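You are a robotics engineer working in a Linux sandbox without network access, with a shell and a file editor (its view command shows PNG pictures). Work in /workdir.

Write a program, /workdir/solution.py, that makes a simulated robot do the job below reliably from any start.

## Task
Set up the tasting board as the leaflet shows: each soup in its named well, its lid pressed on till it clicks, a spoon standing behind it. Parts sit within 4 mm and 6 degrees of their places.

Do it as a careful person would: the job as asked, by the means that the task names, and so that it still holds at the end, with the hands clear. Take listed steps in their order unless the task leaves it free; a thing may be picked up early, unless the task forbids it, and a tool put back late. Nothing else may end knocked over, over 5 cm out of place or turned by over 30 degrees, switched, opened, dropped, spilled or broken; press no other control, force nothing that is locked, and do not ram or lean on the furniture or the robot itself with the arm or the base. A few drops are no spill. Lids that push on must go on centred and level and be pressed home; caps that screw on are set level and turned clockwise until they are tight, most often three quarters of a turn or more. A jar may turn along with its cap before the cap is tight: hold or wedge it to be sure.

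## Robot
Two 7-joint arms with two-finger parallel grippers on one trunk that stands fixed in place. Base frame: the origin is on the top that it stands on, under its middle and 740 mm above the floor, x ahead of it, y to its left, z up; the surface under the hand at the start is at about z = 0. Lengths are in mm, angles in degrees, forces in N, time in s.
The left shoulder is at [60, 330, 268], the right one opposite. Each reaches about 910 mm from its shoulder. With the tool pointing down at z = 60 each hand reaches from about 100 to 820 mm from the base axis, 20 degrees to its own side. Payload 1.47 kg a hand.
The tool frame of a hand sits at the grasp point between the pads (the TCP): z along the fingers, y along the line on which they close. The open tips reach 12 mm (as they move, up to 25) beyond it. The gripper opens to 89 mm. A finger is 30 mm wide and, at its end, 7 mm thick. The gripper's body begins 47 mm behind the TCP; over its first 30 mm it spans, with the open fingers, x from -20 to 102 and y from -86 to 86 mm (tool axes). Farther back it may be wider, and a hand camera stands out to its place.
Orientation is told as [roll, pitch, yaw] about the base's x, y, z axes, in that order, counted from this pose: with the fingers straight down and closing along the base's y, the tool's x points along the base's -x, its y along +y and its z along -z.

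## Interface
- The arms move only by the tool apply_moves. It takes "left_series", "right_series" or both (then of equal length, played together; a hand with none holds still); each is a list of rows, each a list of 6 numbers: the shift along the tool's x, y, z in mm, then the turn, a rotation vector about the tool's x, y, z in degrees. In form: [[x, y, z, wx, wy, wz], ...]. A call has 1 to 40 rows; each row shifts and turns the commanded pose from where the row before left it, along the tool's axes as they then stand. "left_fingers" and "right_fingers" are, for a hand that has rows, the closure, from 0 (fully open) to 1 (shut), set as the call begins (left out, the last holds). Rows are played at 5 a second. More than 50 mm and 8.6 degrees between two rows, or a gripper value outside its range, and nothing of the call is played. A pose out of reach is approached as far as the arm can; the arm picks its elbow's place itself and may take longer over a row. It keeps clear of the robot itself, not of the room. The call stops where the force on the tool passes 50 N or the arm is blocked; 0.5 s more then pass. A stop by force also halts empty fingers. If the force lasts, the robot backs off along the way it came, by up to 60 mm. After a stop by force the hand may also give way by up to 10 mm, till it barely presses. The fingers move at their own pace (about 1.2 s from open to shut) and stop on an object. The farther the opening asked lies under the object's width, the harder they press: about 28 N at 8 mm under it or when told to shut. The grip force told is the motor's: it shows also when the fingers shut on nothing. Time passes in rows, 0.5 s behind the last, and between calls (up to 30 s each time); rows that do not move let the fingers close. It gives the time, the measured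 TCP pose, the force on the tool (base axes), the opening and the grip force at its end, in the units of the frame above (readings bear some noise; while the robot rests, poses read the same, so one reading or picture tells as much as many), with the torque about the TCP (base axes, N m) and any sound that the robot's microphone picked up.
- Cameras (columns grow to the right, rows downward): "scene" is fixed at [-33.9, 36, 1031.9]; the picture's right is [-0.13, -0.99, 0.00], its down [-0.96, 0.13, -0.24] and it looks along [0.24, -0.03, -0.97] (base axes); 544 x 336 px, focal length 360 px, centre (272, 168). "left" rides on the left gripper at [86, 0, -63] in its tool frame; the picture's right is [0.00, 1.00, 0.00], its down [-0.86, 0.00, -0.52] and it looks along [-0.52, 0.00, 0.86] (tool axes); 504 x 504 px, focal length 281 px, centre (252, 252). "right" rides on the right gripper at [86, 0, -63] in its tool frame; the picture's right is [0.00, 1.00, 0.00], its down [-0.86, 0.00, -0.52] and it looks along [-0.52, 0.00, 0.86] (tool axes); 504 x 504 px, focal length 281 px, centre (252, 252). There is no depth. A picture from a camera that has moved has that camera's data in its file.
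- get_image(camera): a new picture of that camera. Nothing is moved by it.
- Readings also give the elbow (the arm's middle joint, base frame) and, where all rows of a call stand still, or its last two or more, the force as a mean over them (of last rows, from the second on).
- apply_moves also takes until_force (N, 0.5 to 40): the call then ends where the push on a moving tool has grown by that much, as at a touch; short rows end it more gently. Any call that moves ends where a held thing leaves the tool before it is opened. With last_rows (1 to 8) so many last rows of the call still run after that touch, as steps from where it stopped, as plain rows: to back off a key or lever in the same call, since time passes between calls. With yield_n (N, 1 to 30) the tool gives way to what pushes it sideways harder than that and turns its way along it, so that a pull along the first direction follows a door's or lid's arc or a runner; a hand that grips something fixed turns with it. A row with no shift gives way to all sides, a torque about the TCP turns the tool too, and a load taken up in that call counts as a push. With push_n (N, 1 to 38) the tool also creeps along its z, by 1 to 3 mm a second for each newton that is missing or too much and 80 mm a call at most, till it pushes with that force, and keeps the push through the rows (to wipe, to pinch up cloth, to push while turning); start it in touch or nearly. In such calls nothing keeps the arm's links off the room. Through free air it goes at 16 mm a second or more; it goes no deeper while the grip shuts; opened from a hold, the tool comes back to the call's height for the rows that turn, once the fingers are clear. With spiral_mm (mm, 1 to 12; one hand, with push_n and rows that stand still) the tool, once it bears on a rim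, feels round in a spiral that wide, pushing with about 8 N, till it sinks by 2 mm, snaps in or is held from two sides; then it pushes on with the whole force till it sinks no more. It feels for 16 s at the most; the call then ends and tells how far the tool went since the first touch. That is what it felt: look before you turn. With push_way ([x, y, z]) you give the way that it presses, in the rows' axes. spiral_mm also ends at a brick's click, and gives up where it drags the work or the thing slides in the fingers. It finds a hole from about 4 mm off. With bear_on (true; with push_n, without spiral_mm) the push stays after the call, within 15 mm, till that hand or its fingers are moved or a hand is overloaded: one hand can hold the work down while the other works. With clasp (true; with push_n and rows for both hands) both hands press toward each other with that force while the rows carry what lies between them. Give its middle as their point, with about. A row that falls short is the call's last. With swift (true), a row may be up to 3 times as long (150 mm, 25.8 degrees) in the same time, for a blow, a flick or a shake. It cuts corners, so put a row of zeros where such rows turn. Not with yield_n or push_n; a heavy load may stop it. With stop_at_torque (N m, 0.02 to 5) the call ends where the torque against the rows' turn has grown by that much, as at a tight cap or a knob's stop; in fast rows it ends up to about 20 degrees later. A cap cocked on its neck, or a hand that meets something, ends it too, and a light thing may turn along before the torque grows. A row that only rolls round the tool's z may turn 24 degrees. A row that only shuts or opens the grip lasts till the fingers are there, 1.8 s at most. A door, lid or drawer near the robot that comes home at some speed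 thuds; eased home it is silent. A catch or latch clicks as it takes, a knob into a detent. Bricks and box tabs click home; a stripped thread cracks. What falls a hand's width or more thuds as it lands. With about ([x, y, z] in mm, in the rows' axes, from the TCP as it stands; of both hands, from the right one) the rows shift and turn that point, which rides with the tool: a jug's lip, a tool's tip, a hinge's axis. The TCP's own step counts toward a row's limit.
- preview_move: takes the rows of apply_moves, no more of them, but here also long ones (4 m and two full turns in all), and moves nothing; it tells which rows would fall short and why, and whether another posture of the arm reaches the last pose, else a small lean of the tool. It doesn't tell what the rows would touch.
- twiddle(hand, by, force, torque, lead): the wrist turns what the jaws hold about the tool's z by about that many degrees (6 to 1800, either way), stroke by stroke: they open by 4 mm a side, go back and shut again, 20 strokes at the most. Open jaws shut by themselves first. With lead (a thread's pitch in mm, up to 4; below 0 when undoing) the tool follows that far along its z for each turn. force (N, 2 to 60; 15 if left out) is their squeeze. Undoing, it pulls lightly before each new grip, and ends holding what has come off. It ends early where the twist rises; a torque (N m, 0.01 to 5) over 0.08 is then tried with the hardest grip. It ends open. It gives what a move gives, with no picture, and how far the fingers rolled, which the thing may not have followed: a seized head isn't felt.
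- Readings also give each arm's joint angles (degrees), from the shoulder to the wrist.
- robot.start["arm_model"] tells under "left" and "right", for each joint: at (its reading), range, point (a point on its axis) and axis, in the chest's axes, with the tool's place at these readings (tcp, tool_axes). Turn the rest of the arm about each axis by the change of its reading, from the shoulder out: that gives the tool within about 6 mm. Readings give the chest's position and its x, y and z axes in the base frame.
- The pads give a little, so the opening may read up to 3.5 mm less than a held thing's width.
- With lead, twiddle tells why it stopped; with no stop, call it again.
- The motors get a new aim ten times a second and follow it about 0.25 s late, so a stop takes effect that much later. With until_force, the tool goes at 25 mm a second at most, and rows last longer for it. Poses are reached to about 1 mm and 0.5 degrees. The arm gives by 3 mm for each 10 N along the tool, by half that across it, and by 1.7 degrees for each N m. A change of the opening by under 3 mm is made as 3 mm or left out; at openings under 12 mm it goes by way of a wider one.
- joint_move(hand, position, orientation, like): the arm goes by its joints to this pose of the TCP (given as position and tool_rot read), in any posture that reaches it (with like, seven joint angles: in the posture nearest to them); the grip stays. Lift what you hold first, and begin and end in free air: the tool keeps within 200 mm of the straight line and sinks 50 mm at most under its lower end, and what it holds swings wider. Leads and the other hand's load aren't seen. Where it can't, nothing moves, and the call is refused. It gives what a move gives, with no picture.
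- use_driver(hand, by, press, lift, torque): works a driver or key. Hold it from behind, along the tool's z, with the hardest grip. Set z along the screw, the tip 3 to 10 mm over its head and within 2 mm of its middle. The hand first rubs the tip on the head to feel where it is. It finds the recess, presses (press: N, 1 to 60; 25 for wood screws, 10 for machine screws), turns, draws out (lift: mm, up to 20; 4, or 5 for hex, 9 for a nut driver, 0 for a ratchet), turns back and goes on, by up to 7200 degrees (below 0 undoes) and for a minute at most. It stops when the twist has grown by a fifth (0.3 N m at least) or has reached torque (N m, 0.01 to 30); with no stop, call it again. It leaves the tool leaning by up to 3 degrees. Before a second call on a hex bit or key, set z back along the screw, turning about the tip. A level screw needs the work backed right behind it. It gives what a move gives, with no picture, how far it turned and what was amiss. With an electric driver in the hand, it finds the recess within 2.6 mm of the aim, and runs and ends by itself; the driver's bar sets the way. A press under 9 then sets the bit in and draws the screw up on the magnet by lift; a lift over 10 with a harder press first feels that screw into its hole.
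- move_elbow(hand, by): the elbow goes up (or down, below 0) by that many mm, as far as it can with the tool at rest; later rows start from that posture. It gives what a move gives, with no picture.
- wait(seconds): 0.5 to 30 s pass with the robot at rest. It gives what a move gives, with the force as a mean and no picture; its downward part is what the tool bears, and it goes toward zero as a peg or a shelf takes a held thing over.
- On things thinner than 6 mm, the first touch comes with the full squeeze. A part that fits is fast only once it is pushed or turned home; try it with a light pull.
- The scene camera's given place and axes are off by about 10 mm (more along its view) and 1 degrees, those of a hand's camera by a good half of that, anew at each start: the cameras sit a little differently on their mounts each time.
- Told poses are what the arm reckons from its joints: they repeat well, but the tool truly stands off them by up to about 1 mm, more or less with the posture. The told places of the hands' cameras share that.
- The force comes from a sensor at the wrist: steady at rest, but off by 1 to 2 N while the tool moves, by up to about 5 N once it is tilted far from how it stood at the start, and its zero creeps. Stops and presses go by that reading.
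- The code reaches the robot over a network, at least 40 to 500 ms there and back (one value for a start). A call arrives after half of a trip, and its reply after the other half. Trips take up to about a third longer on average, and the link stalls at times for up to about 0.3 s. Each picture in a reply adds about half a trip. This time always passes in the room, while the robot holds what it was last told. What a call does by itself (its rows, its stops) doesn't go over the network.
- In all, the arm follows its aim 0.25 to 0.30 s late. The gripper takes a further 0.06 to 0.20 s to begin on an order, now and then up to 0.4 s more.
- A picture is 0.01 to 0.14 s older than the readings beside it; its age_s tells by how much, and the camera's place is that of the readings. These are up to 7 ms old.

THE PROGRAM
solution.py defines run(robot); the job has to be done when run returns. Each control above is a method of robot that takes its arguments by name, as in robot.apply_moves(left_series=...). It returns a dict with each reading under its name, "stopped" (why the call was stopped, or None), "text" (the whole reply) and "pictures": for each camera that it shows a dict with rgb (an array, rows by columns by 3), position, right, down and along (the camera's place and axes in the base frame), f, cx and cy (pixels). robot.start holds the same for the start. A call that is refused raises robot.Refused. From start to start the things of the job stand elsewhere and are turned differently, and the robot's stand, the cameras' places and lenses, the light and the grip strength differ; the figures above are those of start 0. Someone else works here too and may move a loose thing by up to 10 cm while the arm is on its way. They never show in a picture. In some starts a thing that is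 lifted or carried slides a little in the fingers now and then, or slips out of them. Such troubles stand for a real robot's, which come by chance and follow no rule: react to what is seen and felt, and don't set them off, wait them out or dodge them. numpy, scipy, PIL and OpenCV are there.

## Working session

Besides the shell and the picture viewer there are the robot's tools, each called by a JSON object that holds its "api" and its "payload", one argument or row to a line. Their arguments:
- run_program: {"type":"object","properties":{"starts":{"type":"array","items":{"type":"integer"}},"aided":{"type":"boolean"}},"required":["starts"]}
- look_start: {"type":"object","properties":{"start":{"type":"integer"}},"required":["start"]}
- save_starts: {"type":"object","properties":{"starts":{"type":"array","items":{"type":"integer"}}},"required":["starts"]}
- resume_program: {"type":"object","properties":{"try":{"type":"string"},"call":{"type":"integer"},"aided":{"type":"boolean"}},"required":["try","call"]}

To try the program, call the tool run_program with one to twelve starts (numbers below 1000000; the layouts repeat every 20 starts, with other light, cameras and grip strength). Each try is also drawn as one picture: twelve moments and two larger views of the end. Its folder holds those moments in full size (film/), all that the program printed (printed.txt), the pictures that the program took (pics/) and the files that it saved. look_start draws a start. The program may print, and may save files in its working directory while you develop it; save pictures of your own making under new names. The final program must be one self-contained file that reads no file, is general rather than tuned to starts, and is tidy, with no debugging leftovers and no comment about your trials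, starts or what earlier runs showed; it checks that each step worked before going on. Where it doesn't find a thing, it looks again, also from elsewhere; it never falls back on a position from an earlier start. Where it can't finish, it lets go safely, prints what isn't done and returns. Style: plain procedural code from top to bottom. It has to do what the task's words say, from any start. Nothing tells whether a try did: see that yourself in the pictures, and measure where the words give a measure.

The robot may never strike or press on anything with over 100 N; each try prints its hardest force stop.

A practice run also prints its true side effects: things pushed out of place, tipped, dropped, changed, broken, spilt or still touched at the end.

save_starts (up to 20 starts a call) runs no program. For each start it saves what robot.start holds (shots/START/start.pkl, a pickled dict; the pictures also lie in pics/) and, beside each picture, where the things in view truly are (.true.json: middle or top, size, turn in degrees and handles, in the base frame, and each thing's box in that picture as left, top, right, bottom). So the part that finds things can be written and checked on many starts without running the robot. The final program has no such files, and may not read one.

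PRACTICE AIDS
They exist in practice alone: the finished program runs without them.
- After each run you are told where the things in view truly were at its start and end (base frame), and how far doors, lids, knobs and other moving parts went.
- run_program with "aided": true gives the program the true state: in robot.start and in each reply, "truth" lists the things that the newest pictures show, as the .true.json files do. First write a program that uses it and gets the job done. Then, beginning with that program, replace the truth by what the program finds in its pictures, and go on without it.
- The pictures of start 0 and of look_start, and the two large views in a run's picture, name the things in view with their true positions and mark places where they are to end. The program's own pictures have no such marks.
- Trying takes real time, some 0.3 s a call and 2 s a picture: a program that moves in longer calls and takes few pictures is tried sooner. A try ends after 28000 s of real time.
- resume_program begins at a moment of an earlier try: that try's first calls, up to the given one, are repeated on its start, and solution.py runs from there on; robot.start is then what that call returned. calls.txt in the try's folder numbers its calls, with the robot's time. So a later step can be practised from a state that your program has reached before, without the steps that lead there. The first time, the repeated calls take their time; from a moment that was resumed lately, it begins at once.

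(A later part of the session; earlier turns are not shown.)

```bash
cd /workdir && cat src/d_plan.py src/e_job.py src/z_dev.py
```

```text
# ---------------------------------------------------------------- choosing a grip

def obstacles():
    """What stands on the table, as upright posts (x, y, radius, height)."""
    middle = world["middle"]
    posts = [(*shoulder[:2], 55, 500) for shoulder in SHOULDER.values()] + [(15, 0, 55, 500)]
    posts += [(x, middle[1] + TABLE_HALF + 100, 100, 500) for x in range(0, 800, 50)]
    posts += [(middle[0] + TABLE_BACK + 50, middle[1] + y, 50, 120) for y in range(-TABLE_HALF, TABLE_HALF, 40)]
    posts += [(*placed(world["leaflet"], [x, y, 0])[:2], 12, 1.75 * x + 10)
              for x in range(10, 170, 20) for y in range(-200, 201, 20)]
    posts += [(*on_board(x, y, 0)[:2], 18, BOARD_TOP) for x in (-47, 47) for y in range(-150, 151, 25)]
    posts += [(*cup[:2], 26, 45) for cup in world["cups"].values()] + [(*lid[:2], 28, 14) for lid in world["lids"]]
    for kind, y in world["done"]:
        posts.append((*on_board(HOLE_X, y, 0)[:2], 9, 100) if kind == "spoon" else (*on_board(0, y, 0)[:2], 28, 60))
    if world["block"] is not None:
        posts += [(*in_block(y)[:2], 26, BLOCK_TOP) for y in BLOCK_YS] + [(*in_block(y)[:2], 9, 97) for y in world["spoons"]]
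    return np.array(posts, float)


def tightness(poses, width, spot):
    """How far the hand at each pose falls short of a good gap to all but the thing at the spot."""
    points = np.vstack([list(product(*(np.linspace(low, high, int((high - low) / 28) + 2) for low, high in box.T)))
                        for box in hand_boxes(width)])
    points = np.einsum("nij,pj->npi", tool_axes(poses), points[points[:, 2] > -200]) + poses[:, None, :3]
    distances = np.hypot(*(obstacles()[:, :2] - spot[:2]).T)
    least = np.full(len(poses), 30.0)
    for x, y, radius, height in obstacles()[(distances > 12) & (distances < 300)]:
        beside, over = np.hypot(points[..., 0] - x, points[..., 1] - y) - radius, points[..., 2] - height
        least = np.minimum(least, np.maximum(beside, over).min(axis=1))
    return 30 - least


def grip_poses(kind, spot, pitch, yaws):
    """Poses of the hand with a thing at that spot between its fingers."""
    poses = np.array([[*spot[:2], spot[2] + KINDS[kind]["above"], pitch, yaw] for yaw in yaws])
    if kind == "lid":
        poses[:, 2] += 14 * abs(np.sin(np.radians(pitch))) - 24 * (1 - np.cos(np.radians(pitch)))
        poses[:, :3] -= 14 * tool_axes(poses)[..., 2] * [1, 1, 0]
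    return poses


def choose_grip(kind, spots, target):
    """The best way to take one of the things at these spots to the target: the hand, the spot,
    and the hand's poses at both ends. Upright is best; near a shoulder the hand has to lean."""
    best, least = None, np.inf
    usual = "left" if kind == "cup" else "right"
    pitches = {"cup": (0, -8, -16, -24, 12), "lid": (0, -6, -12, -18), "spoon": (0, 10, 20, -10)}[kind]
    turns = np.arange(-360, 361, 180.0) + 90 if kind == "spoon" else np.arange(-360, 361, 15.0)
    for pitch, hand, spot in product(pitches, SIDE, spots):
        cost = abs(pitch) + 12 * (hand != usual)
        picks, puts = (grip_poses(kind, end, pitch, turns + (kind == "spoon") * end[4]) for end in (spot, target))
        picks = picks[within_reach(hand, picks) & within_reach(hand, picks + [0, 0, 100, 0, 0])]
        puts = puts[within_reach(hand, puts) & within_reach(hand, puts + [0, 0, 90, 0, 0])
                    & (within_reach(hand, puts * [1, 1, 1, 0, 1]) | (kind != "lid"))]
        if cost >= least or not len(picks) or not len(puts):
            continue
        pick_costs, put_costs = (0.1 * tightness(poses, KINDS[kind]["open"], end) ** 2 + 0.02 * np.abs(winding(hand, poses) - 140)
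                                 for poses, end in ((picks, spot), (puts, target)))
        swing = puts[None, :, 4] - picks[:, None, 4]
        costs = cost + pick_costs[:, None] + put_costs + 0.03 * np.abs(swing)
        if kind == "spoon":
            costs[np.cos(np.radians(swing - target[4] + spot[4])) < 0] = np.inf
        if costs.min() < least:
            first, second = np.unravel_index(costs.argmin(), costs.shape)
            best, least = (hand, spot, picks[first], puts[second]), costs.min()
    if best is None:
        raise Stuck(f"no hand can take the {kind} to its place")
    return best


# ---------------------------------------------------------------- getting to know the table

def read_labels(view):
    """Sets the camera's white from the label strip and reads which soup each well is for."""
    margins = [(x, y, 0.4) for x in (-56.7, -31.3) for y in range(-150, 151, 10)]
    paper = colour_at(view, placed(world["board"], margins))
    bars = [colour_at(view, placed(world["board"], [(-36.5, y + along, 0.4) for along in range(-30, 31, 5)])) for y in WELL_YS]
    if paper is not None:
        white[view["hand"]] = paper
        soups = [soup_of(view, bar, 0.7 * paper) for bar in bars if bar is not None]
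        if len(set(soups)) == len(WELL_YS):
            world["soups"] = dict(zip(WELL_YS, soups))


def meet_board(robot, hand):
    """Finds the board from above, and learns from closer views how the hand's camera sits."""
    side = SIDE[hand]
    for x, y in ((370, 50), (340, -90), (340, 190), (280, 50)):
        pose = np.array([x, y, 310, 0, 0.0])
        pose[4] = side * max(0, 45 - winding(hand, pose))
        travel(robot, hand, pose, 310)
        wide = look(robot, hand)
        board = find_board(wide, pose, 260, "bare board")
        if board is not None:
            break
    else:
        raise Stuck("the board is nowhere to be seen")
    if "board" not in world:
        world["middle"] = board[:2]
    matches = [(wide, match_edges(wide, "bare board", board, 2, "grey"))]
    world["board"] = calibrate(hand, matches, board)
    for wound in (50, 130, 210, 90, 170, 250):
        yaw = bearing(hand, world["board"]) + side * wound
        pose = np.r_[on_board(-30, side * 20, 0)[:2] + 40 * turned([0, 0, 0, 0, yaw])[:2, 0], 140, 0, yaw]
        travel(robot, hand, pose, 140)
        view = look(robot, hand)
        board = find_board(view, world["board"], 30, "bare board")
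        if board is not None:
            matches.append((view, match_edges(view, "bare board", board, 2, "grey")))
            world["board"] = calibrate(hand, matches, board)
        if len(matches) == 4:
            break
    else:
        raise Stuck("the board cannot be made out from close by")
    for view, _ in matches[::-1]:
        read_labels(view)
    for pose, _ in search(wide, "leaflet", on_board(130, 0, 0), 90, np.arange(-16, 17, 2.0), 3, 6, least=0.9)[:1]:
        world["leaflet"] = pose


def survey(robot, hand, enough, least=1):
    """Looks over the hand's side of the table from one place after another, till enough is known."""
    side, (x, y) = SIDE[hand], world["middle"]
    spots = [(340, 60, 300, 150), (380, 200, 300, 90), (350, 340, 300, 140), (x + 40, 280, 280, 50),
             (x, 60, 280, 20), (290, -40, 250, 190), (290, 180, 220, 200), (330, 380, 220, 90)]
    for count, (ahead, aside, height, yaw) in enumerate(spots, 1):
        pose = np.array([ahead, y + side * aside, height, 0, side * yaw])
        if not within_reach(hand, pose):
            continue
        travel(robot, hand, pose, 200, width=FULL_WIDTH)
        view = look(robot, hand)
        notice(view, pose, 380)
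        if hand == "right" and world["block"] is None:
            world["block"] = find_block(view, pose, 330)
        if count >= least and enough():
            return True
    return False


def spots_of(kind, y):
    """Where the things lie that could serve the well at y."""
    if kind == "cup":
        return [cup for soup, cup in world["cups"].items() if soup == world["soups"][y]]
    if kind == "lid":
        return world["lids"]
    return [] if world["block"] is None else [in_block(place) for place in world["spoons"]]


def forget(kind, spot):
    if kind == "cup":
        world["cups"] = {soup: cup for soup, cup in world["cups"].items() if gap(cup, spot) > 25}
    elif kind == "lid":
        world["lids"] = [lid for lid in world["lids"] if gap(lid, spot) > 25]
    else:
        world["spoons"] = [y for y in world["spoons"] if gap(in_block(y), spot) > 15]


def target_of(kind, y):
    return on_board(HOLE_X if kind == "spoon" else 0, y, KINDS[kind]["to"])


# ---------------------------------------------------------------- fetching

def sight(view, kind, spot, y):
    """The exact pose of the thing expected at the spot, or None if it isn't there."""
    if kind == "spoon":
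        place = min(BLOCK_YS, key=lambda place: gap(in_block(place), spot))
        block, share = fit(view, "block", world["block"], (4, 4, 0, 0, 2), (9, 5, 3, 2))
        world["block"] = block if share > 0.6 else find_block(view, spot, 200)
        return in_block(place) if share > 0.6 else None
    notice(view, spot, 170)
    pose, share = fit(view, kind, min(spots_of(kind, y) or [spot], key=lambda known: gap(known, spot)), (3, 3, 0, 0, 0))
    if share > 0.6 and (kind == "lid" or soup_in(view, pose) == world["soups"][y]):
        return pose if gap(pose, spot) < 15 else None
    forget(kind, spot)
    return None


def holds(hand, kind):
    return KINDS[kind]["shut"] + 2 < readings[hand + "_gripper_width"] < KINDS[kind]["width"] + 4


def fetch(robot, kind, y):
    """Picks up a thing for the well at y. Returns the hand, its pose for setting the thing
    down and the thing's marked point in tool axes, or None if it has to be tried again."""
    size = KINDS[kind]
    for hand in ("left", "right") if kind == "cup" else ("right", "left"):
        if not spots_of(kind, y):
            survey(robot, hand, lambda: spots_of(kind, y))
    if not spots_of(kind, y):
        raise Stuck(f"no {kind} can be found for the {world['soups'][y]} soup")
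    hand, spot, pick, put = choose_grip(kind, spots_of(kind, y), target_of(kind, y))
    hover = at_height(pick, pick[2] + 55)
    if travel(robot, hand, hover, max(size["carry"], 150), width=size["open"]):
        return None
    for height in (hover[2], hover[2] - 20):
        if height < hover[2]:
            move(robot, hand, [at_height(pick, height)], 10)
        seen = sight(look(robot, hand), kind, spot, y)
        if seen is None:
            return None
        spot, pick = seen, grip_poses(kind, seen, pick[3], [pick[4] + (seen[4] - spot[4]) * (kind == "spoon")])[0]
    lower(robot, hand, at_height(pick, pick[2] + 24), 4) or lower(robot, hand, pick, 4)
    grip, axes = measured(hand)
    if grip[2] < pick[2] + 4:
        set_fingers(robot, hand, size["shut"])
    if not holds(hand, kind):
        set_fingers(robot, hand, size["open"])
        rise(robot, hand, hover[2])
        return None
    forget(kind, spot)
    return hand, put, (spot[:3] - grip[:3]) @ axes * [1, 0, 1]


# ---------------------------------------------------------------- setting down

def pose_for(point, held, put):
    """The hand's pose, turned as put, that brings the held thing's marked point to a point."""
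    return np.r_[point[:3] - tool_axes(put) @ held, put[3:]]


def set_cup(robot, hand, y, put, held):
    view = look(robot, hand)
    well, share = fit(view, "well", on_board(0, y, BOARD_TOP), (2, 2, 0, 0, 0), layer="grey")
    note("well", well - on_board(0, y, BOARD_TOP), share)
    seat = pose_for(at_height(well, KINDS["cup"]["to"]), held, put)
    move(robot, hand, [at_height(seat, seat[2] + 24)], 15)
    lower(robot, hand, at_height(seat, seat[2] - 6), 3)
    note("seat", measured(hand)[0] - seat)
    set_fingers(robot, hand, 64)
    rise(robot, hand, seat[2] + 55)
    look(robot, hand)
    return True


def set_lid(robot, hand, y, put, held):
    view = look(robot, hand)
    cup, share = fit(view, "cup", target_of("cup", y), (2, 2, 0, 0, 0))
    note("cup", cup - target_of("cup", y), share)
    seat = pose_for(at_height(cup, KINDS["lid"]["to"]), held, put)
    move(robot, hand, [at_height(seat, seat[2] + 24)], 15)
    lower(robot, hand, at_height(seat, seat[2] + 10), 3) or lower(robot, hand, at_height(seat, seat[2] - 6), 3)
    note("seat", measured(hand)[0] - seat)
    set_fingers(robot, hand, 45)
    rise(robot, hand, seat[2] + 25)
    over = np.r_[cup[:2], KINDS["lid"]["to"] + 60, 0, put[4]]
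    move(robot, hand, [over], 20)
    lid, share = fit(look(robot, hand), "lid", at_height(cup, KINDS["lid"]["to"]), (3, 3, 0, 0, 0))
    note("lid", lid - cup, share)
    move(robot, hand, [at_height(over, KINDS["lid"]["to"] + 42)], 10)
    lower(robot, hand, at_height(over, KINDS["lid"]["to"] + 20), 4)
    touch = aim[hand][0]
    for force in (12, 20, 27, 33, 38):
        move(robot, hand, [touch], rest=5, push_n=force)
        if "snap" in readings["text"]:
            break
    rise(robot, hand, touch[2] + 60, 15)
    aim[hand] = measured(hand)
    look(robot, hand)
    return True


def set_spoon(robot, hand, y, put, held):
    seat = pose_for(target_of("spoon", y), held, put)
    move(robot, hand, [at_height(seat, seat[2] + 34)], 20)
    view = look(robot, hand)
    hole, share = fit(view, "hole", on_board(HOLE_X, y, BOARD_TOP), (2, 2, 0, 0, 0), layer="grey")
    note("hole", hole - on_board(HOLE_X, y, BOARD_TOP), share)
    seat = pose_for(at_height(hole, WELL_FLOOR), held, put)
    lower(robot, hand, at_height(seat, seat[2] + 20), 2.5) or lower(robot, hand, at_height(seat, seat[2] - 6), 2.5)
    note("seat", measured(hand)[0] - seat)
    look(robot, hand)
    if measured(hand)[0][2] > seat[2] + 7:
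        move(robot, hand, [aim[hand][0]], rest=5, push_n=8, spiral_mm=4)
        note("seat", measured(hand)[0] - seat)
    set_fingers(robot, hand, 26)
    rise(robot, hand, seat[2] + 60)
    aim[hand] = measured(hand)
    look(robot, hand)
    return True


def serve(robot, kind, y):
    """Brings one thing to its place at the well at y, trying again where a step fails."""
    for _ in range(8):
        fetched = fetch(robot, kind, y)
        if fetched is None:
            continue
        hand, put, held = fetched
        carry = KINDS[kind]["carry"]
        if not move(robot, hand, [at_height(aim[hand][0], carry)], 20):
            look(robot, hand)
            travel(robot, hand, at_height(put, carry), carry, 30)
        if not holds(hand, kind):
            look(robot, hand)
            set_fingers(robot, hand, KINDS[kind]["open"])
            rise(robot, hand, carry + 30)
            look(robot, hand)
            rise(robot, hand, 220)
            set_fingers(robot, hand, FULL_WIDTH)
            look(robot, hand)
            note("DROP", kind, [(t["name"], t["centre"], t["tilt"], t["yaw"]) for t in DEV["truth"] if t["tilt"] > 8])
            if kind == "spoon":
                return
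            continue
        if {"cup": set_cup, "lid": set_lid, "spoon": set_spoon}[kind](robot, hand, y, put, held):
            world["done"].append((kind, y))
            return
    raise Stuck(f"the {kind} for the {world['soups'][y]} soup would not go into its place")


def run(robot):
    readings.update(robot.start)
    world.update(middle=np.array([370.0, 0]), cups={}, lids=[], block=None, spoons=list(BLOCK_YS), done=[])
    for hand in SIDE:
        aim[hand], mount[hand], white[hand] = measured(hand), np.zeros(6), np.ones(3)
    meet_board(robot, "right")
    survey(robot, "right", lambda: len(world["lids"]) >= 4 and world["block"] is not None, least=2)
    meet_board(robot, "left")
    survey(robot, "left", lambda: len(world["cups"]) >= 4, least=2)
    for kind, y in product(KINDS, WELL_YS):
        try:
            if kind != "lid" or ("cup", y) in world["done"]:
                serve(robot, kind, y)
        except Stuck as why:
            note("STUCK", why)
    for hand in SIDE:
        park(robot, hand)


# ---- development wrapper
import pickle, time, traceback
np.set_printoptions(precision=1, suppress=True, linewidth=200)
LOG = open('log.txt', 'w')
DEV = {'n': 0, 'pic': 0, 'el': -999, 'truth': []}
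def note(*a):
    print('   #', *[round(float(x), 2) if isinstance(x, (float, np.floating)) else x for x in a], file=LOG, flush=True)
def _near(r, h):
    p = readings[h + '_position']
    T = [t for t in r.get('truth') or [] if gap(t['centre'], p) < 30 and 'board' not in t['name'] and 'block' not in t['name']]
    return ' | '.join(f"{t['name'].split()[0] if 'soup' in t['name'] else t['name'].split()[1]} d{(np.array(t['centre']) - p).round(1).tolist()} z{t['foot_top_z']} yaw{t['yaw']} tilt{t['tilt']}" for t in T)
class Proxy:
    def __init__(s, robot): s.r = robot; s.start = robot.start; s.Refused = robot.Refused
    def __getattr__(s, name):
        def call(**k):
            r = getattr(s.r, name)(**k); DEV['n'] += 1
            h = k.get('hand') or k.get('camera') or ('left' if 'left_series' in k else 'right')
            if name == 'get_image':
                DEV['pic'] += 1; DEV['truth'] = r.get('truth') or []
                pickle.dump({'pic': r['pictures'][h], 'r': {a: b for a, b in readings.items() if a not in ('pictures', 'arm_model', 'truth')}, 'truth': r.get('truth'), 'mount': dict(mount), 'white': dict(white), 'world': world, 'tag': DEV.get('tag')}, open(f"{h[0]}{DEV['n']:03d}.pkl", 'wb'))
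                print(DEV['n'], h[0], 'PIC', _near(r, h), file=LOG, flush=True)
            elif h + '_position' in r:
                DEV['el'] = max(DEV['el'], r['left_elbow'][1] - world['middle'][1])
                extra = [l[:170] for l in r['text'].split('\n') if not l.startswith(('left_', 'right_', 'chest', 't:', 'left joints', 'right joints', 'stops so', 'head'))]
                extra = ['TOUCH' if 'as much as was asked' in l else l for l in extra]
                print(DEV['n'], h[0], name[:5], {a: (round(b, 2) if isinstance(b, float) else b) for a, b in k.items() if 'series' not in a and a not in ('hand', 'position', 'orientation', 'like')} or '', r[h + '_position'], r[h + '_tool_rot'], 'F', r[h + '_ft_force'], 'w', r[h + '_gripper_width'], 'q', [round(a) for a in r[h + '_joint angles']], 't', r['t'], extra or '', file=LOG, flush=True)
            return r
        return call
def _trace(name, tag=False):
    f = globals()[name]
    def g(*a, **k):
        args = [x for x in a if isinstance(x, (str, int))]
        if tag: DEV['tag'] = (name, *args); print('==', name, *args, file=LOG, flush=True)
        t0 = time.process_time(); r = f(*a, **k)
        if not tag: note(name, *args, '->', r, 'cpu', time.process_time() - t0)
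        return r
    globals()[name] = g
for _n in ('serve', 'survey', 'meet_board', 'set_cup', 'set_lid', 'set_spoon', 'fetch'): _trace(_n, True)
for _n in ('choose_grip', 'sight'): _trace(_n)
_run = run
def run(robot):
    try: _run(Proxy(robot))
    except Exception: traceback.print_exc(file=LOG); print(traceback.format_exc()[-400:])
    note('mount', mount, 'elbow-by', DEV['el'], world)
    print('elbow', round(DEV['el']), 'done', len(world['done']))
```

```bash
cd /workdir && cat tmp/off.py tmp/ev.py tmp/lg.sh tmp/pk.py; ls runs | tail -30; ls tmp | head -80
```

```text
import pickle,glob,time,numpy as np,cv2
np.set_printoptions(precision=2,suppress=True,linewidth=170)
for f in ('a_head','b_motion','c_vision'): exec(compile(open(f'/workdir/src/{f}.py').read(),f,'exec'))
for _h in SIDE: mount[_h]=np.zeros(6)
def lv(f):
    d=pickle.load(open(f,'rb'));h='left' if f.split('/')[-1][0]=='l' else 'right'
    readings.update(d['r']);v=make_view(h,d['pic']);v['truth']=d.get('truth');return v
def truth(run):
    T={}
    for f in glob.glob(run+'/*.pkl'):
        for t in pickle.load(open(f,'rb'))['truth'] or []: T[(t['name'],tuple(t['centre']))]=t
    return list(T.values())
RUNS=[r for r in sorted(glob.glob('/workdir/runs/009_*')) if not r.endswith('25')]+['/workdir/runs/008_start15']
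def draw(v,items,f=None):
    im=v['rgb'].copy();im[v['free']==0]=im[v['free']==0]*.6+[60,0,60];im=np.ascontiguousarray(im.astype(np.uint8)[...,::-1])
    for name,pose in items:
        for p in project(v,placed(pose,OUTLINES[name][:,:3])): cv2.circle(im,(int(round(p[0])),int(round(p[1]))),1,(0,255,255),-1)
    return im[::-1,::-1]
def sheet(ims,cols,f='/workdir/tmp/a.png',sc=1):
    ims=[cv2.resize(i,None,fx=sc,fy=sc,interpolation=cv2.INTER_AREA) for i in ims]
    while len(ims)%cols: ims.append(ims[0]*0)
    cv2.imwrite(f,np.vstack([np.hstack(ims[r:r+cols]) for r in range(0,len(ims),cols)]))
import sys,re,glob
for r in sys.argv[1:]:
    L=open(r+'/log.txt').read().split('\n');out=[];cur='';pics=[]
    for i,l in enumerate(L):
        if l.startswith('== serve'): cur=l[9:]
        if l.startswith('== set_'):
            k=cur.split()[0];prev=[x for x in L[:i] if ' PIC ' in x][-1];nxt=[x for x in L[i:] if ' PIC ' in x][0]
            def g(x):
                c=[m for m in re.findall(r'(\w+) d\[([^\]]*)\] z\[[^\]]*\] yaw(\S+) tilt(\d+)',x) if float(m[1].split(',')[2])>-45]
                return c[0] if c else None
            a,b=g(prev),g(nxt)
            if a and b:
                da,db=[[float(v) for v in m[1].split(',')] for m in (a,b)]
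                if int(b[3])>1 or max(abs(db[0]),abs(db[1]))>1.9 or abs(db[2]-da[2])>1.2: out.append(f'{cur}: lift {da} t{a[3]} -> {db} t{b[3]}')
        if 'sight' in l and 'None' in l: out.append(cur+': not seen')
    print(r,out)
    sp=[]
    for i,l in enumerate(L):
        if l.startswith('== set_spoon'):
            x=[]
            for y in L[i+1:]:
                if y.startswith('=='): break
                x.append(y)
            p=[y for y in x if ' PIC ' in y];t=[y for y in x if 'TOUCH' in y]
            sp.append((re.findall(r'tilt(\d+)',' '.join(p)),re.findall(r'F (\[[^\]]*\])',' '.join(t)),'spiral' if any('spiral' in y for y in x) else ''))
    for s in sp: print('    ',*s)
#!/bin/sh
# lg.sh run from to : compact log excerpt
awk -v a="$2" -v b="$3" 'index($0,a){p=1} index($0,b)&&p&&!index($0,a){exit} p' $1/log.txt | sed 's/np.float64//g; s/ q \[[^]]*\]//; s/ apply//; s/array//g; s/  */ /g; s/; the commanded pose is now the measured one//; s/_fingers//' | cut -c1-${4:-200}
import sys,cv2,numpy as np,pickle
out,cols,sc=sys.argv[1],int(sys.argv[2]),float(sys.argv[3])
ims=[]
for f in sys.argv[4:]:
    im=pickle.load(open(f,'rb'))['pic']['rgb'][::-1,::-1,::-1]; im=cv2.resize(im,None,fx=sc,fy=sc,interpolation=cv2.INTER_AREA)
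    cv2.putText(im,'/'.join(f.split('/')[-2:]),(4,14),0,0.4,(0,255,255),1); ims.append(im)
while len(ims)%cols: ims.append(ims[0]*0)
cv2.imwrite(out,np.vstack([np.hstack(ims[r:r+cols]) for r in range(0,len(ims),cols)]))
002_start1
004_start0
005_start1
006_start1
007_start1
008_start15
009_start20
009_start21
009_start22
009_start23
009_start24
009_start25
009_start26
009_start27
009_start28
009_start29
010_start1
011_start4
012_start0
012_start1
012_start2
012_start3
012_start5
012_start6
012_start7
012_start8
a.png
all.txt
b.png
ba.py
cal.pkl
cal1.pkl
crop.py
ev.py
grid.py
hl.png
kin.py
lay.png
lay.py
lg.sh
lib0.py
m0.png
m1.png
mont.py
off.py
pk.py
t1.py
t2.py
t3.py
t4.py
t5.py
t6.py
t7.py
t8.py
vis.py
```

View /workdir/tmp/lay.png

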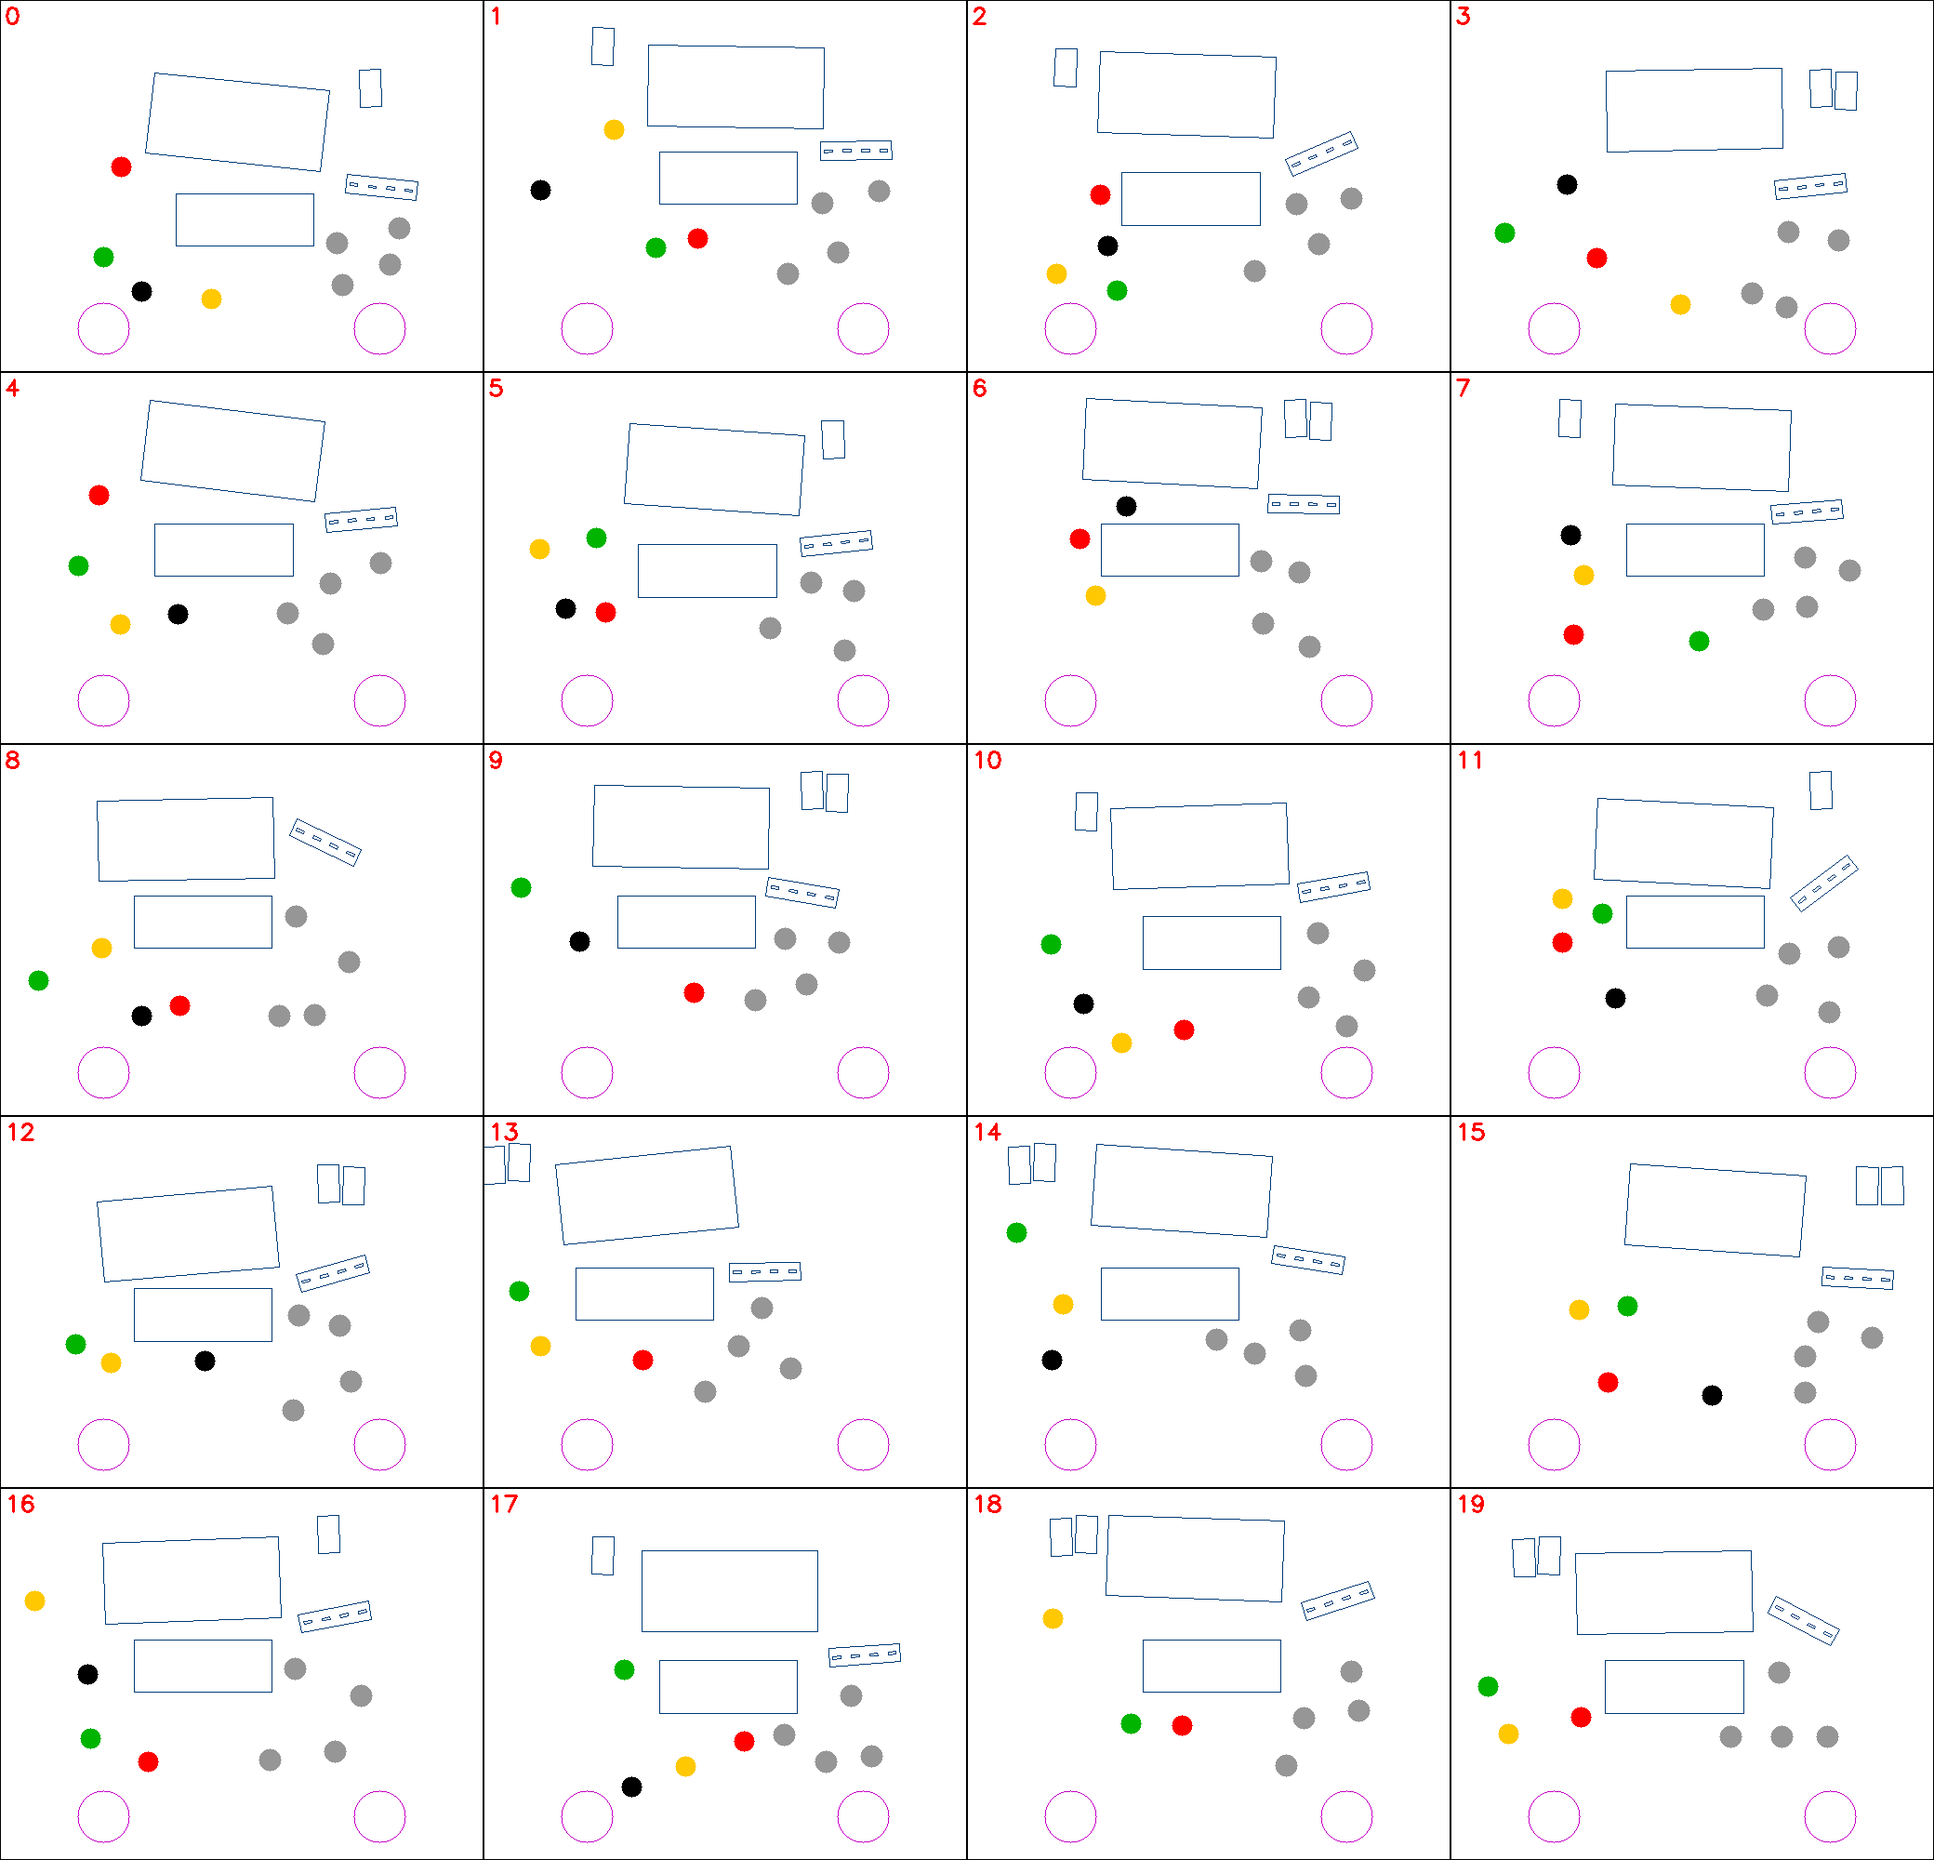

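```bash
cd /workdir && sh tmp/lg.sh runs/012_start3 "== serve spoon 120" "== serve spoon -40" 260; python3 tmp/ev.py runs/012_start* runs/011*
```

```text
== serve spoon 120
== fetch spoon 120
 # choose_grip spoon -> ('right', ([ 396.5, -217.2, 6. , 0. , 7.6]), ([ 396.5, -217.2, 79. , 0. , -82.4]), ([367.4, 113.5, 82. , 0. , -89.6])) cpu 0.11
215 r {'right': 0.66} [397.1, -217.1, 133.7] [0.0, 0.0, -82.1] F [0.1, 0.1, 0.5] w 30.4 t 308.2 
216 r PIC spoon d[-4.1, -0.9, -81.7] z[6.0, 97.0] yaw-84.0 tilt0
 # sight spoon 120 -> [ 393.9 -221.7 6. 0. 7.4] cpu 0.01
217 r [394.6, -221.7, 113.5] [-0.1, 0.1, -82.1] F [0.1, 0.0, 0.4] w 30.4 t 310.0 
218 r PIC spoon d[-1.6, 3.7, -61.5] z[6.0, 97.0] yaw-84.0 tilt0
 # sight spoon 120 -> [ 394. -221.9 6. 0. 7.4] cpu 0.02
219 r {'until_force': 4} [393.9, -221.4, 102.7] [-0.1, 0.1, -82.1] F [0.3, 0.4, 0.4] w 30.4 t 311.5 
220 r {'until_force': 4} [393.8, -222.1, 78.8] [-0.1, 0.1, -82.2] F [0.3, -0.1, 0.0] w 30.4 t 313.6 
221 r {'right': 1.0} [394.0, -222.1, 78.8] [-0.1, 0.1, -82.2] F [0.3, -0.1, 0.1] w 6.0 t 315.3 
222 r [393.4, -221.8, 190.1] [-0.1, 0.1, -82.1] F [0.1, 0.5, 0.1] w 6.0 t 317.6 
223 r PIC spoon d[-0.4, 2.8, -27.1] z[117.0, 208.0] yaw-84.0 tilt0
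224 r [366.7, 113.5, 189.4] [0.1, -0.2, -89.2] F [0.3, -0.2, -0.1] w 6.0 t 321.4 
== set_spoon right 120
225 r [366.5, 113.3, 114.5] [0.1, -0.2, -89.2] F [0.2, 0.0, 0.1] w 6.0 t 323.3 
226 r PIC spoon d[-3.5, 1.7, -30.5] z[39.0, 130.0] yaw-91.0 tilt1
 # hole [0. 0. 0. 0. 0.] 0.0
227 r {'until_force': 2.5} [366.8, 113.3, 101.1] [0.1, -0.2, -89.2] F [0.2, 0.0, 0.3] w 6.0 t 325.0 
228 r {'until_force': 2.5} [368.5, 113.6, 99.0] [0.1, -0.2, -89.2] F [0.5, 0.1, 0.7] w 6.0 t 326.2 ['TOUCH']
 # seat [ 1.1 0.2 17.2 -0.2 0.4]
229 r PIC spoon d[-3.5, 1.4, -30.0] z[23.0, 115.0] yaw-91.0 tilt2
230 r {'push_n': 8, 'spiral_mm': 4} [372.1, 112.1, 84.5] [-0.1, -0.1, -89.2] F [0.1, 0.4, 1.1] w 6.0 t 333.1 ['the right tool went since the first touch: [4.6, -2.7, -14.4]', 'stopped in row 6 (right hand): it sank and bears again, or is held from two sides']
 # seat [ 4.7 -1.3 2.7 -0.1 0.4]
231 r {'right': 0.71} [372.2, 112.1, 84.4] [-0.1, -0.1, -89.2] F [0.3, 0.3, 0.4] w 26.0 t 334.6 
232 r [372.2, 112.0, 142.2] [-0.2, -0.1, -89.2] F [0.0, 0.2, 0.1] w 26.0 t 336.2 
233 r PIC spoon d[-2.2, 2.0, -87.2] z[9.0, 101.0] yaw-93.0 tilt3
== serve spoon 40
== fetch spoon 40
 # choose_grip spoon -> ('right', ([ 399.7, -265.5, 6. , 0. , 7.4]), ([ 399.7, -265.5, 79. , 0. , -82.6]), ([368.1, 33.5, 82. , 0. , -89.6])) cpu 0.33
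234 r {'right': 0.66} [398.6, -265.4, 133.9] [0.2, 0.1, -82.6] F [0.0, 0.0, 0.1] w 29.9 t 340.6 
235 r PIC spoon d[-1.6, 3.4, -81.9] z[6.0, 97.0] yaw-84.0 tilt0
 # sight spoon 40 -> [ 397.8 -265. 6. 0. 7.5] cpu 0.02
236 r [397.9, -265.3, 113.2] [0.2, 0.1, -82.6] F [0.2, 0.1, 0.5] w 29.9 t 342.5 
237 r PIC spoon d[-0.9, 3.3, -61.2] z[6.0, 97.0] yaw-84.0 tilt0
 # sight spoon 40 -> [ 398.2 -265.2 6. 0. 7.4] cpu 0.02
238 r {'until_force': 4} [397.2, -264.8, 102.5] [0.2, 0.1, -82.6] F [0.0, 0.0, 0.5] w 29.9 t 344.0 
239 r {'until_force': 4} [398.4, -265.4, 79.6] [0.2, 0.0, -82.6] F [0.2, -0.2, 0.2] w 29.9 t 346.1 
240 r {'right': 1.0} [398.4, -265.4, 79.6] [0.2, 0.0, -82.6] F [0.3, -0.2, 0.3] w 6.0 t 347.5 
241 r [397.7, -264.9, 189.3] [0.2, 0.1, -82.5] F [0.1, 0.3, 0.2] w 6.0 t 349.8 
242 r PIC spoon d[0.3, 2.9, -27.3] z[116.0, 207.0] yaw-84.0 tilt1
243 r [367.2, 33.6, 189.3] [0.5, -0.1, -89.5] F [-0.1, 0.0, 0.0] w 6.0 t 353.3 
== set_spoon right 40
244 r [367.8, 33.8, 116.1] [0.6, -0.1, -89.5] F [0.4, 0.4, 0.3] w 6.0 t 355.2 
245 r PIC spoon d[-2.8, 1.2, -30.1] z[41.0, 132.0] yaw-91.0 tilt1
 # hole [0. 0. 0. 0. 0.] 0.0
246 r {'until_force': 2.5} [368.0, 32.9, 102.4] [0.6, -0.1, -89.5] F [0.3, 0.2, 0.1] w 6.0 t 356.9 
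247 r {'until_force': 2.5} [368.7, 33.3, 98.5] [0.6, -0.1, -89.5] F [0.3, 0.1, 1.0] w 6.0 t 358.1 ['TOUCH']
 # seat [ 0.6 -0. 15.9 -0.1 0.1]
248 r PIC spoon d[-3.7, 1.7, -29.5] z[23.0, 115.0] yaw-91.0 tilt2
249 r {'push_n': 8, 'spiral_mm': 4} [371.4, 34.2, 84.1] [0.4, 0.1, -89.5] F [0.3, 0.0, 1.0] w 6.0 t 364.2 ['the right tool went since the first touch: [2.5, -0.5, -14.3]', 'stopped in row 6 (right hand): it sank and bears again, or is held from two sides']
 # seat [3.3 0.9 1.5 0.1 0.1]
250 r {'right': 0.71} [371.5, 34.2, 84.1] [-0.1, 0.1, -89.5] F [0.2, 0.2, 0.6] w 26.0 t 365.6 
251 r [371.2, 34.2, 143.0] [-0.1, 0.2, -89.4] F [0.2, 0.3, 0.2] w 26.0 t 367.1 
252 r PIC spoon d[-3.2, 2.8, -88.0] z[8.0, 101.0] yaw-92.0 tilt7
runs/012_start0 ['cup 120: lift [0.1, -0.6, -27.6] t0 -> [-0.4, -0.8, -26.0] t0', 'lid 120: not seen', 'lid 40: lift [-2.7, -1.0, -27.8] t0 -> [-0.8, -3.1, -27.5] t0', 'lid -40: lift [1.1, 0.2, -26.9] t0 -> [-0.4, 2.3, -28.1] t0']
     ['0', '1', '0'] ['[-0.3, 0.3, 0.8]'] 
     ['1', '1', '1'] ['[-0.5, 0.1, 0.9]'] 
     ['1', '2', '8'] ['[-0.1, 0.3, 0.6]'] 
     ['1', '1', '1'] ['[-0.9, -0.4, 1.1]'] 
runs/012_start1 []
     ['1', '1', '0'] ['[0.0, 0.5, 0.5]'] 
     ['0', '1', '7'] ['[-0.2, 0.4, 0.8]'] 
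     ['0', '1', '7'] ['[-0.3, 0.2, 0.5]'] 
     ['0', '1', '0'] ['[-0.4, 0.2, 0.7]'] 
runs/012_start2 ['lid 120: lift [-0.9, 2.0, -25.1] t0 -> [-1.2, 2.5, -24.2] t0', 'lid -120: lift [0.6, 2.0, -25.4] t0 -> [0.2, 1.9, -28.2] t0', 'spoon -120: lift [0.5, 0.9, -26.1] t2 -> [0.6, 0.6, -26.5] t2']
     ['1', '0', '8'] ['[0.9, 0.3, 0.8]'] 
     ['1', '1', '0'] ['[0.6, 0.8, 0.8]'] 
     ['1', '0', '10'] ['[0.9, 0.5, 1.4]'] 
     ['2', '1', '8'] ['[0.7, 0.2, 0.9]'] 
runs/012_start3 ['lid 40: lift [0.0, -1.3, -25.3] t0 -> [-1.7, -1.7, -28.3] t0', 'lid -40: lift [1.2, 3.5, -26.7] t0 -> [-1.7, 2.7, -27.4] t1', 'spoon 120: lift [-0.4, 2.8, -27.1] t0 -> [-3.5, 1.7, -30.5] t1', 'spoon 40: lift [0.3, 2.9, -27.3] t1 -> [-2.8, 1.2, -30.1] t1', 'spoon -40: lift [0.3, 1.2, -28.2] t0 -> [-2.1, 1.4, -27.5] t1', 'spoon -120: lift [0.2, 2.4, -27.5] t0 -> [-1.7, 2.6, -26.7] t1']
     ['1', '2', '3'] ['[0.5, 0.1, 0.7]'] spiral
     ['1', '2', '7'] ['[0.3, 0.1, 1.0]'] spiral
     ['1', '1', '3'] ['[0.2, 0.0, 1.1]'] spiral
     ['1', '2', '4'] ['[0.1, 0.2, 0.9]'] spiral
runs/012_start5 ['lid 40: not seen']
     ['0', '1', '0'] ['[0.1, 0.1, 0.6]'] 
     ['0', '1', '2'] ['[0.6, 0.3, 0.7]'] 
     ['1', '1', '7'] ['[0.2, -0.3, 0.7]'] 
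     ['0', '1', '0'] ['[-0.1, -0.1, 0.3]'] 
runs/012_start6 ['cup 120: lift [-0.5, 1.7, -27.9] t0 -> [-1.1, 2.0, -27.3] t0', 'spoon 120: lift [-0.1, 0.1, -28.3] t0 -> [-0.5, 0.0, -26.7] t0']
     ['0', '1', '0'] ['[-0.5, 0.6, 0.6]'] 
     ['1', '1', '3'] ['[-0.2, 0.3, 0.5]'] 
     ['0', '1', '7'] ['[-0.2, 0.3, 0.7]'] 
     ['1', '0', '0'] ['[-0.2, 0.3, -0.1]'] 
runs/012_start7 ['cup -40: not seen', 'cup -40: not seen', 'cup -40: lift [-0.5, 0.4, -28.0] t0 -> [0.1, 0.3, -26.6] t0', 'spoon 120: lift [0.3, -0.9, -28.4] t1 -> [0.4, -0.4, -27.0] t1']
     ['1', '0', '0'] ['[0.0, 1.2, 0.6]'] 
     ['1', '1', '0'] ['[-0.3, 0.7, 0.4]'] 
     ['0', '1', '2'] ['[1.1, 0.4, 0.1]'] 
     ['1', '0', '0'] ['[-0.4, 0.3, 0.5]'] 
runs/012_start8 ['spoon 40: lift [2.4, 4.0, -24.7] t0 -> [0.0, 4.3, -24.8] t0', 'spoon -40: lift [1.3, 1.7, -27.2] t1 -> [0.4, 2.0, -26.3] t0']
     ['1', '1', '0'] ['[0.3, 0.7, 0.2]'] 
     ['0', '1', '7'] ['[0.0, 0.1, 0.5]'] spiral
     ['0', '2', '1'] ['[0.5, 0.2, 0.5]'] 
     ['1', '1', '7'] ['[0.4, -0.2, 0.2]'] 
runs/011_start4 ['cup -120: lift [0.2, -1.1, -26.5] t0 -> [-0.8, -2.0, -26.5] t0']
     ['1', '0', '0'] ['[0.1, 0.5, 0.5]'] 
     ['1', '1', '0'] ['[0.7, 0.0, 0.4]'] 
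     ['1', '1', '0'] ['[0.0, 0.2, 0.5]'] 
     ['1', '1', '7'] ['[0.8, -0.2, 0.8]'] 
```

```bash
cd /workdir && python3 tmp/pk.py tmp/a.png 3 1.2 runs/012_start3/r{216,218,223,226,229,233}.pkl
```

```text
(no output)
```

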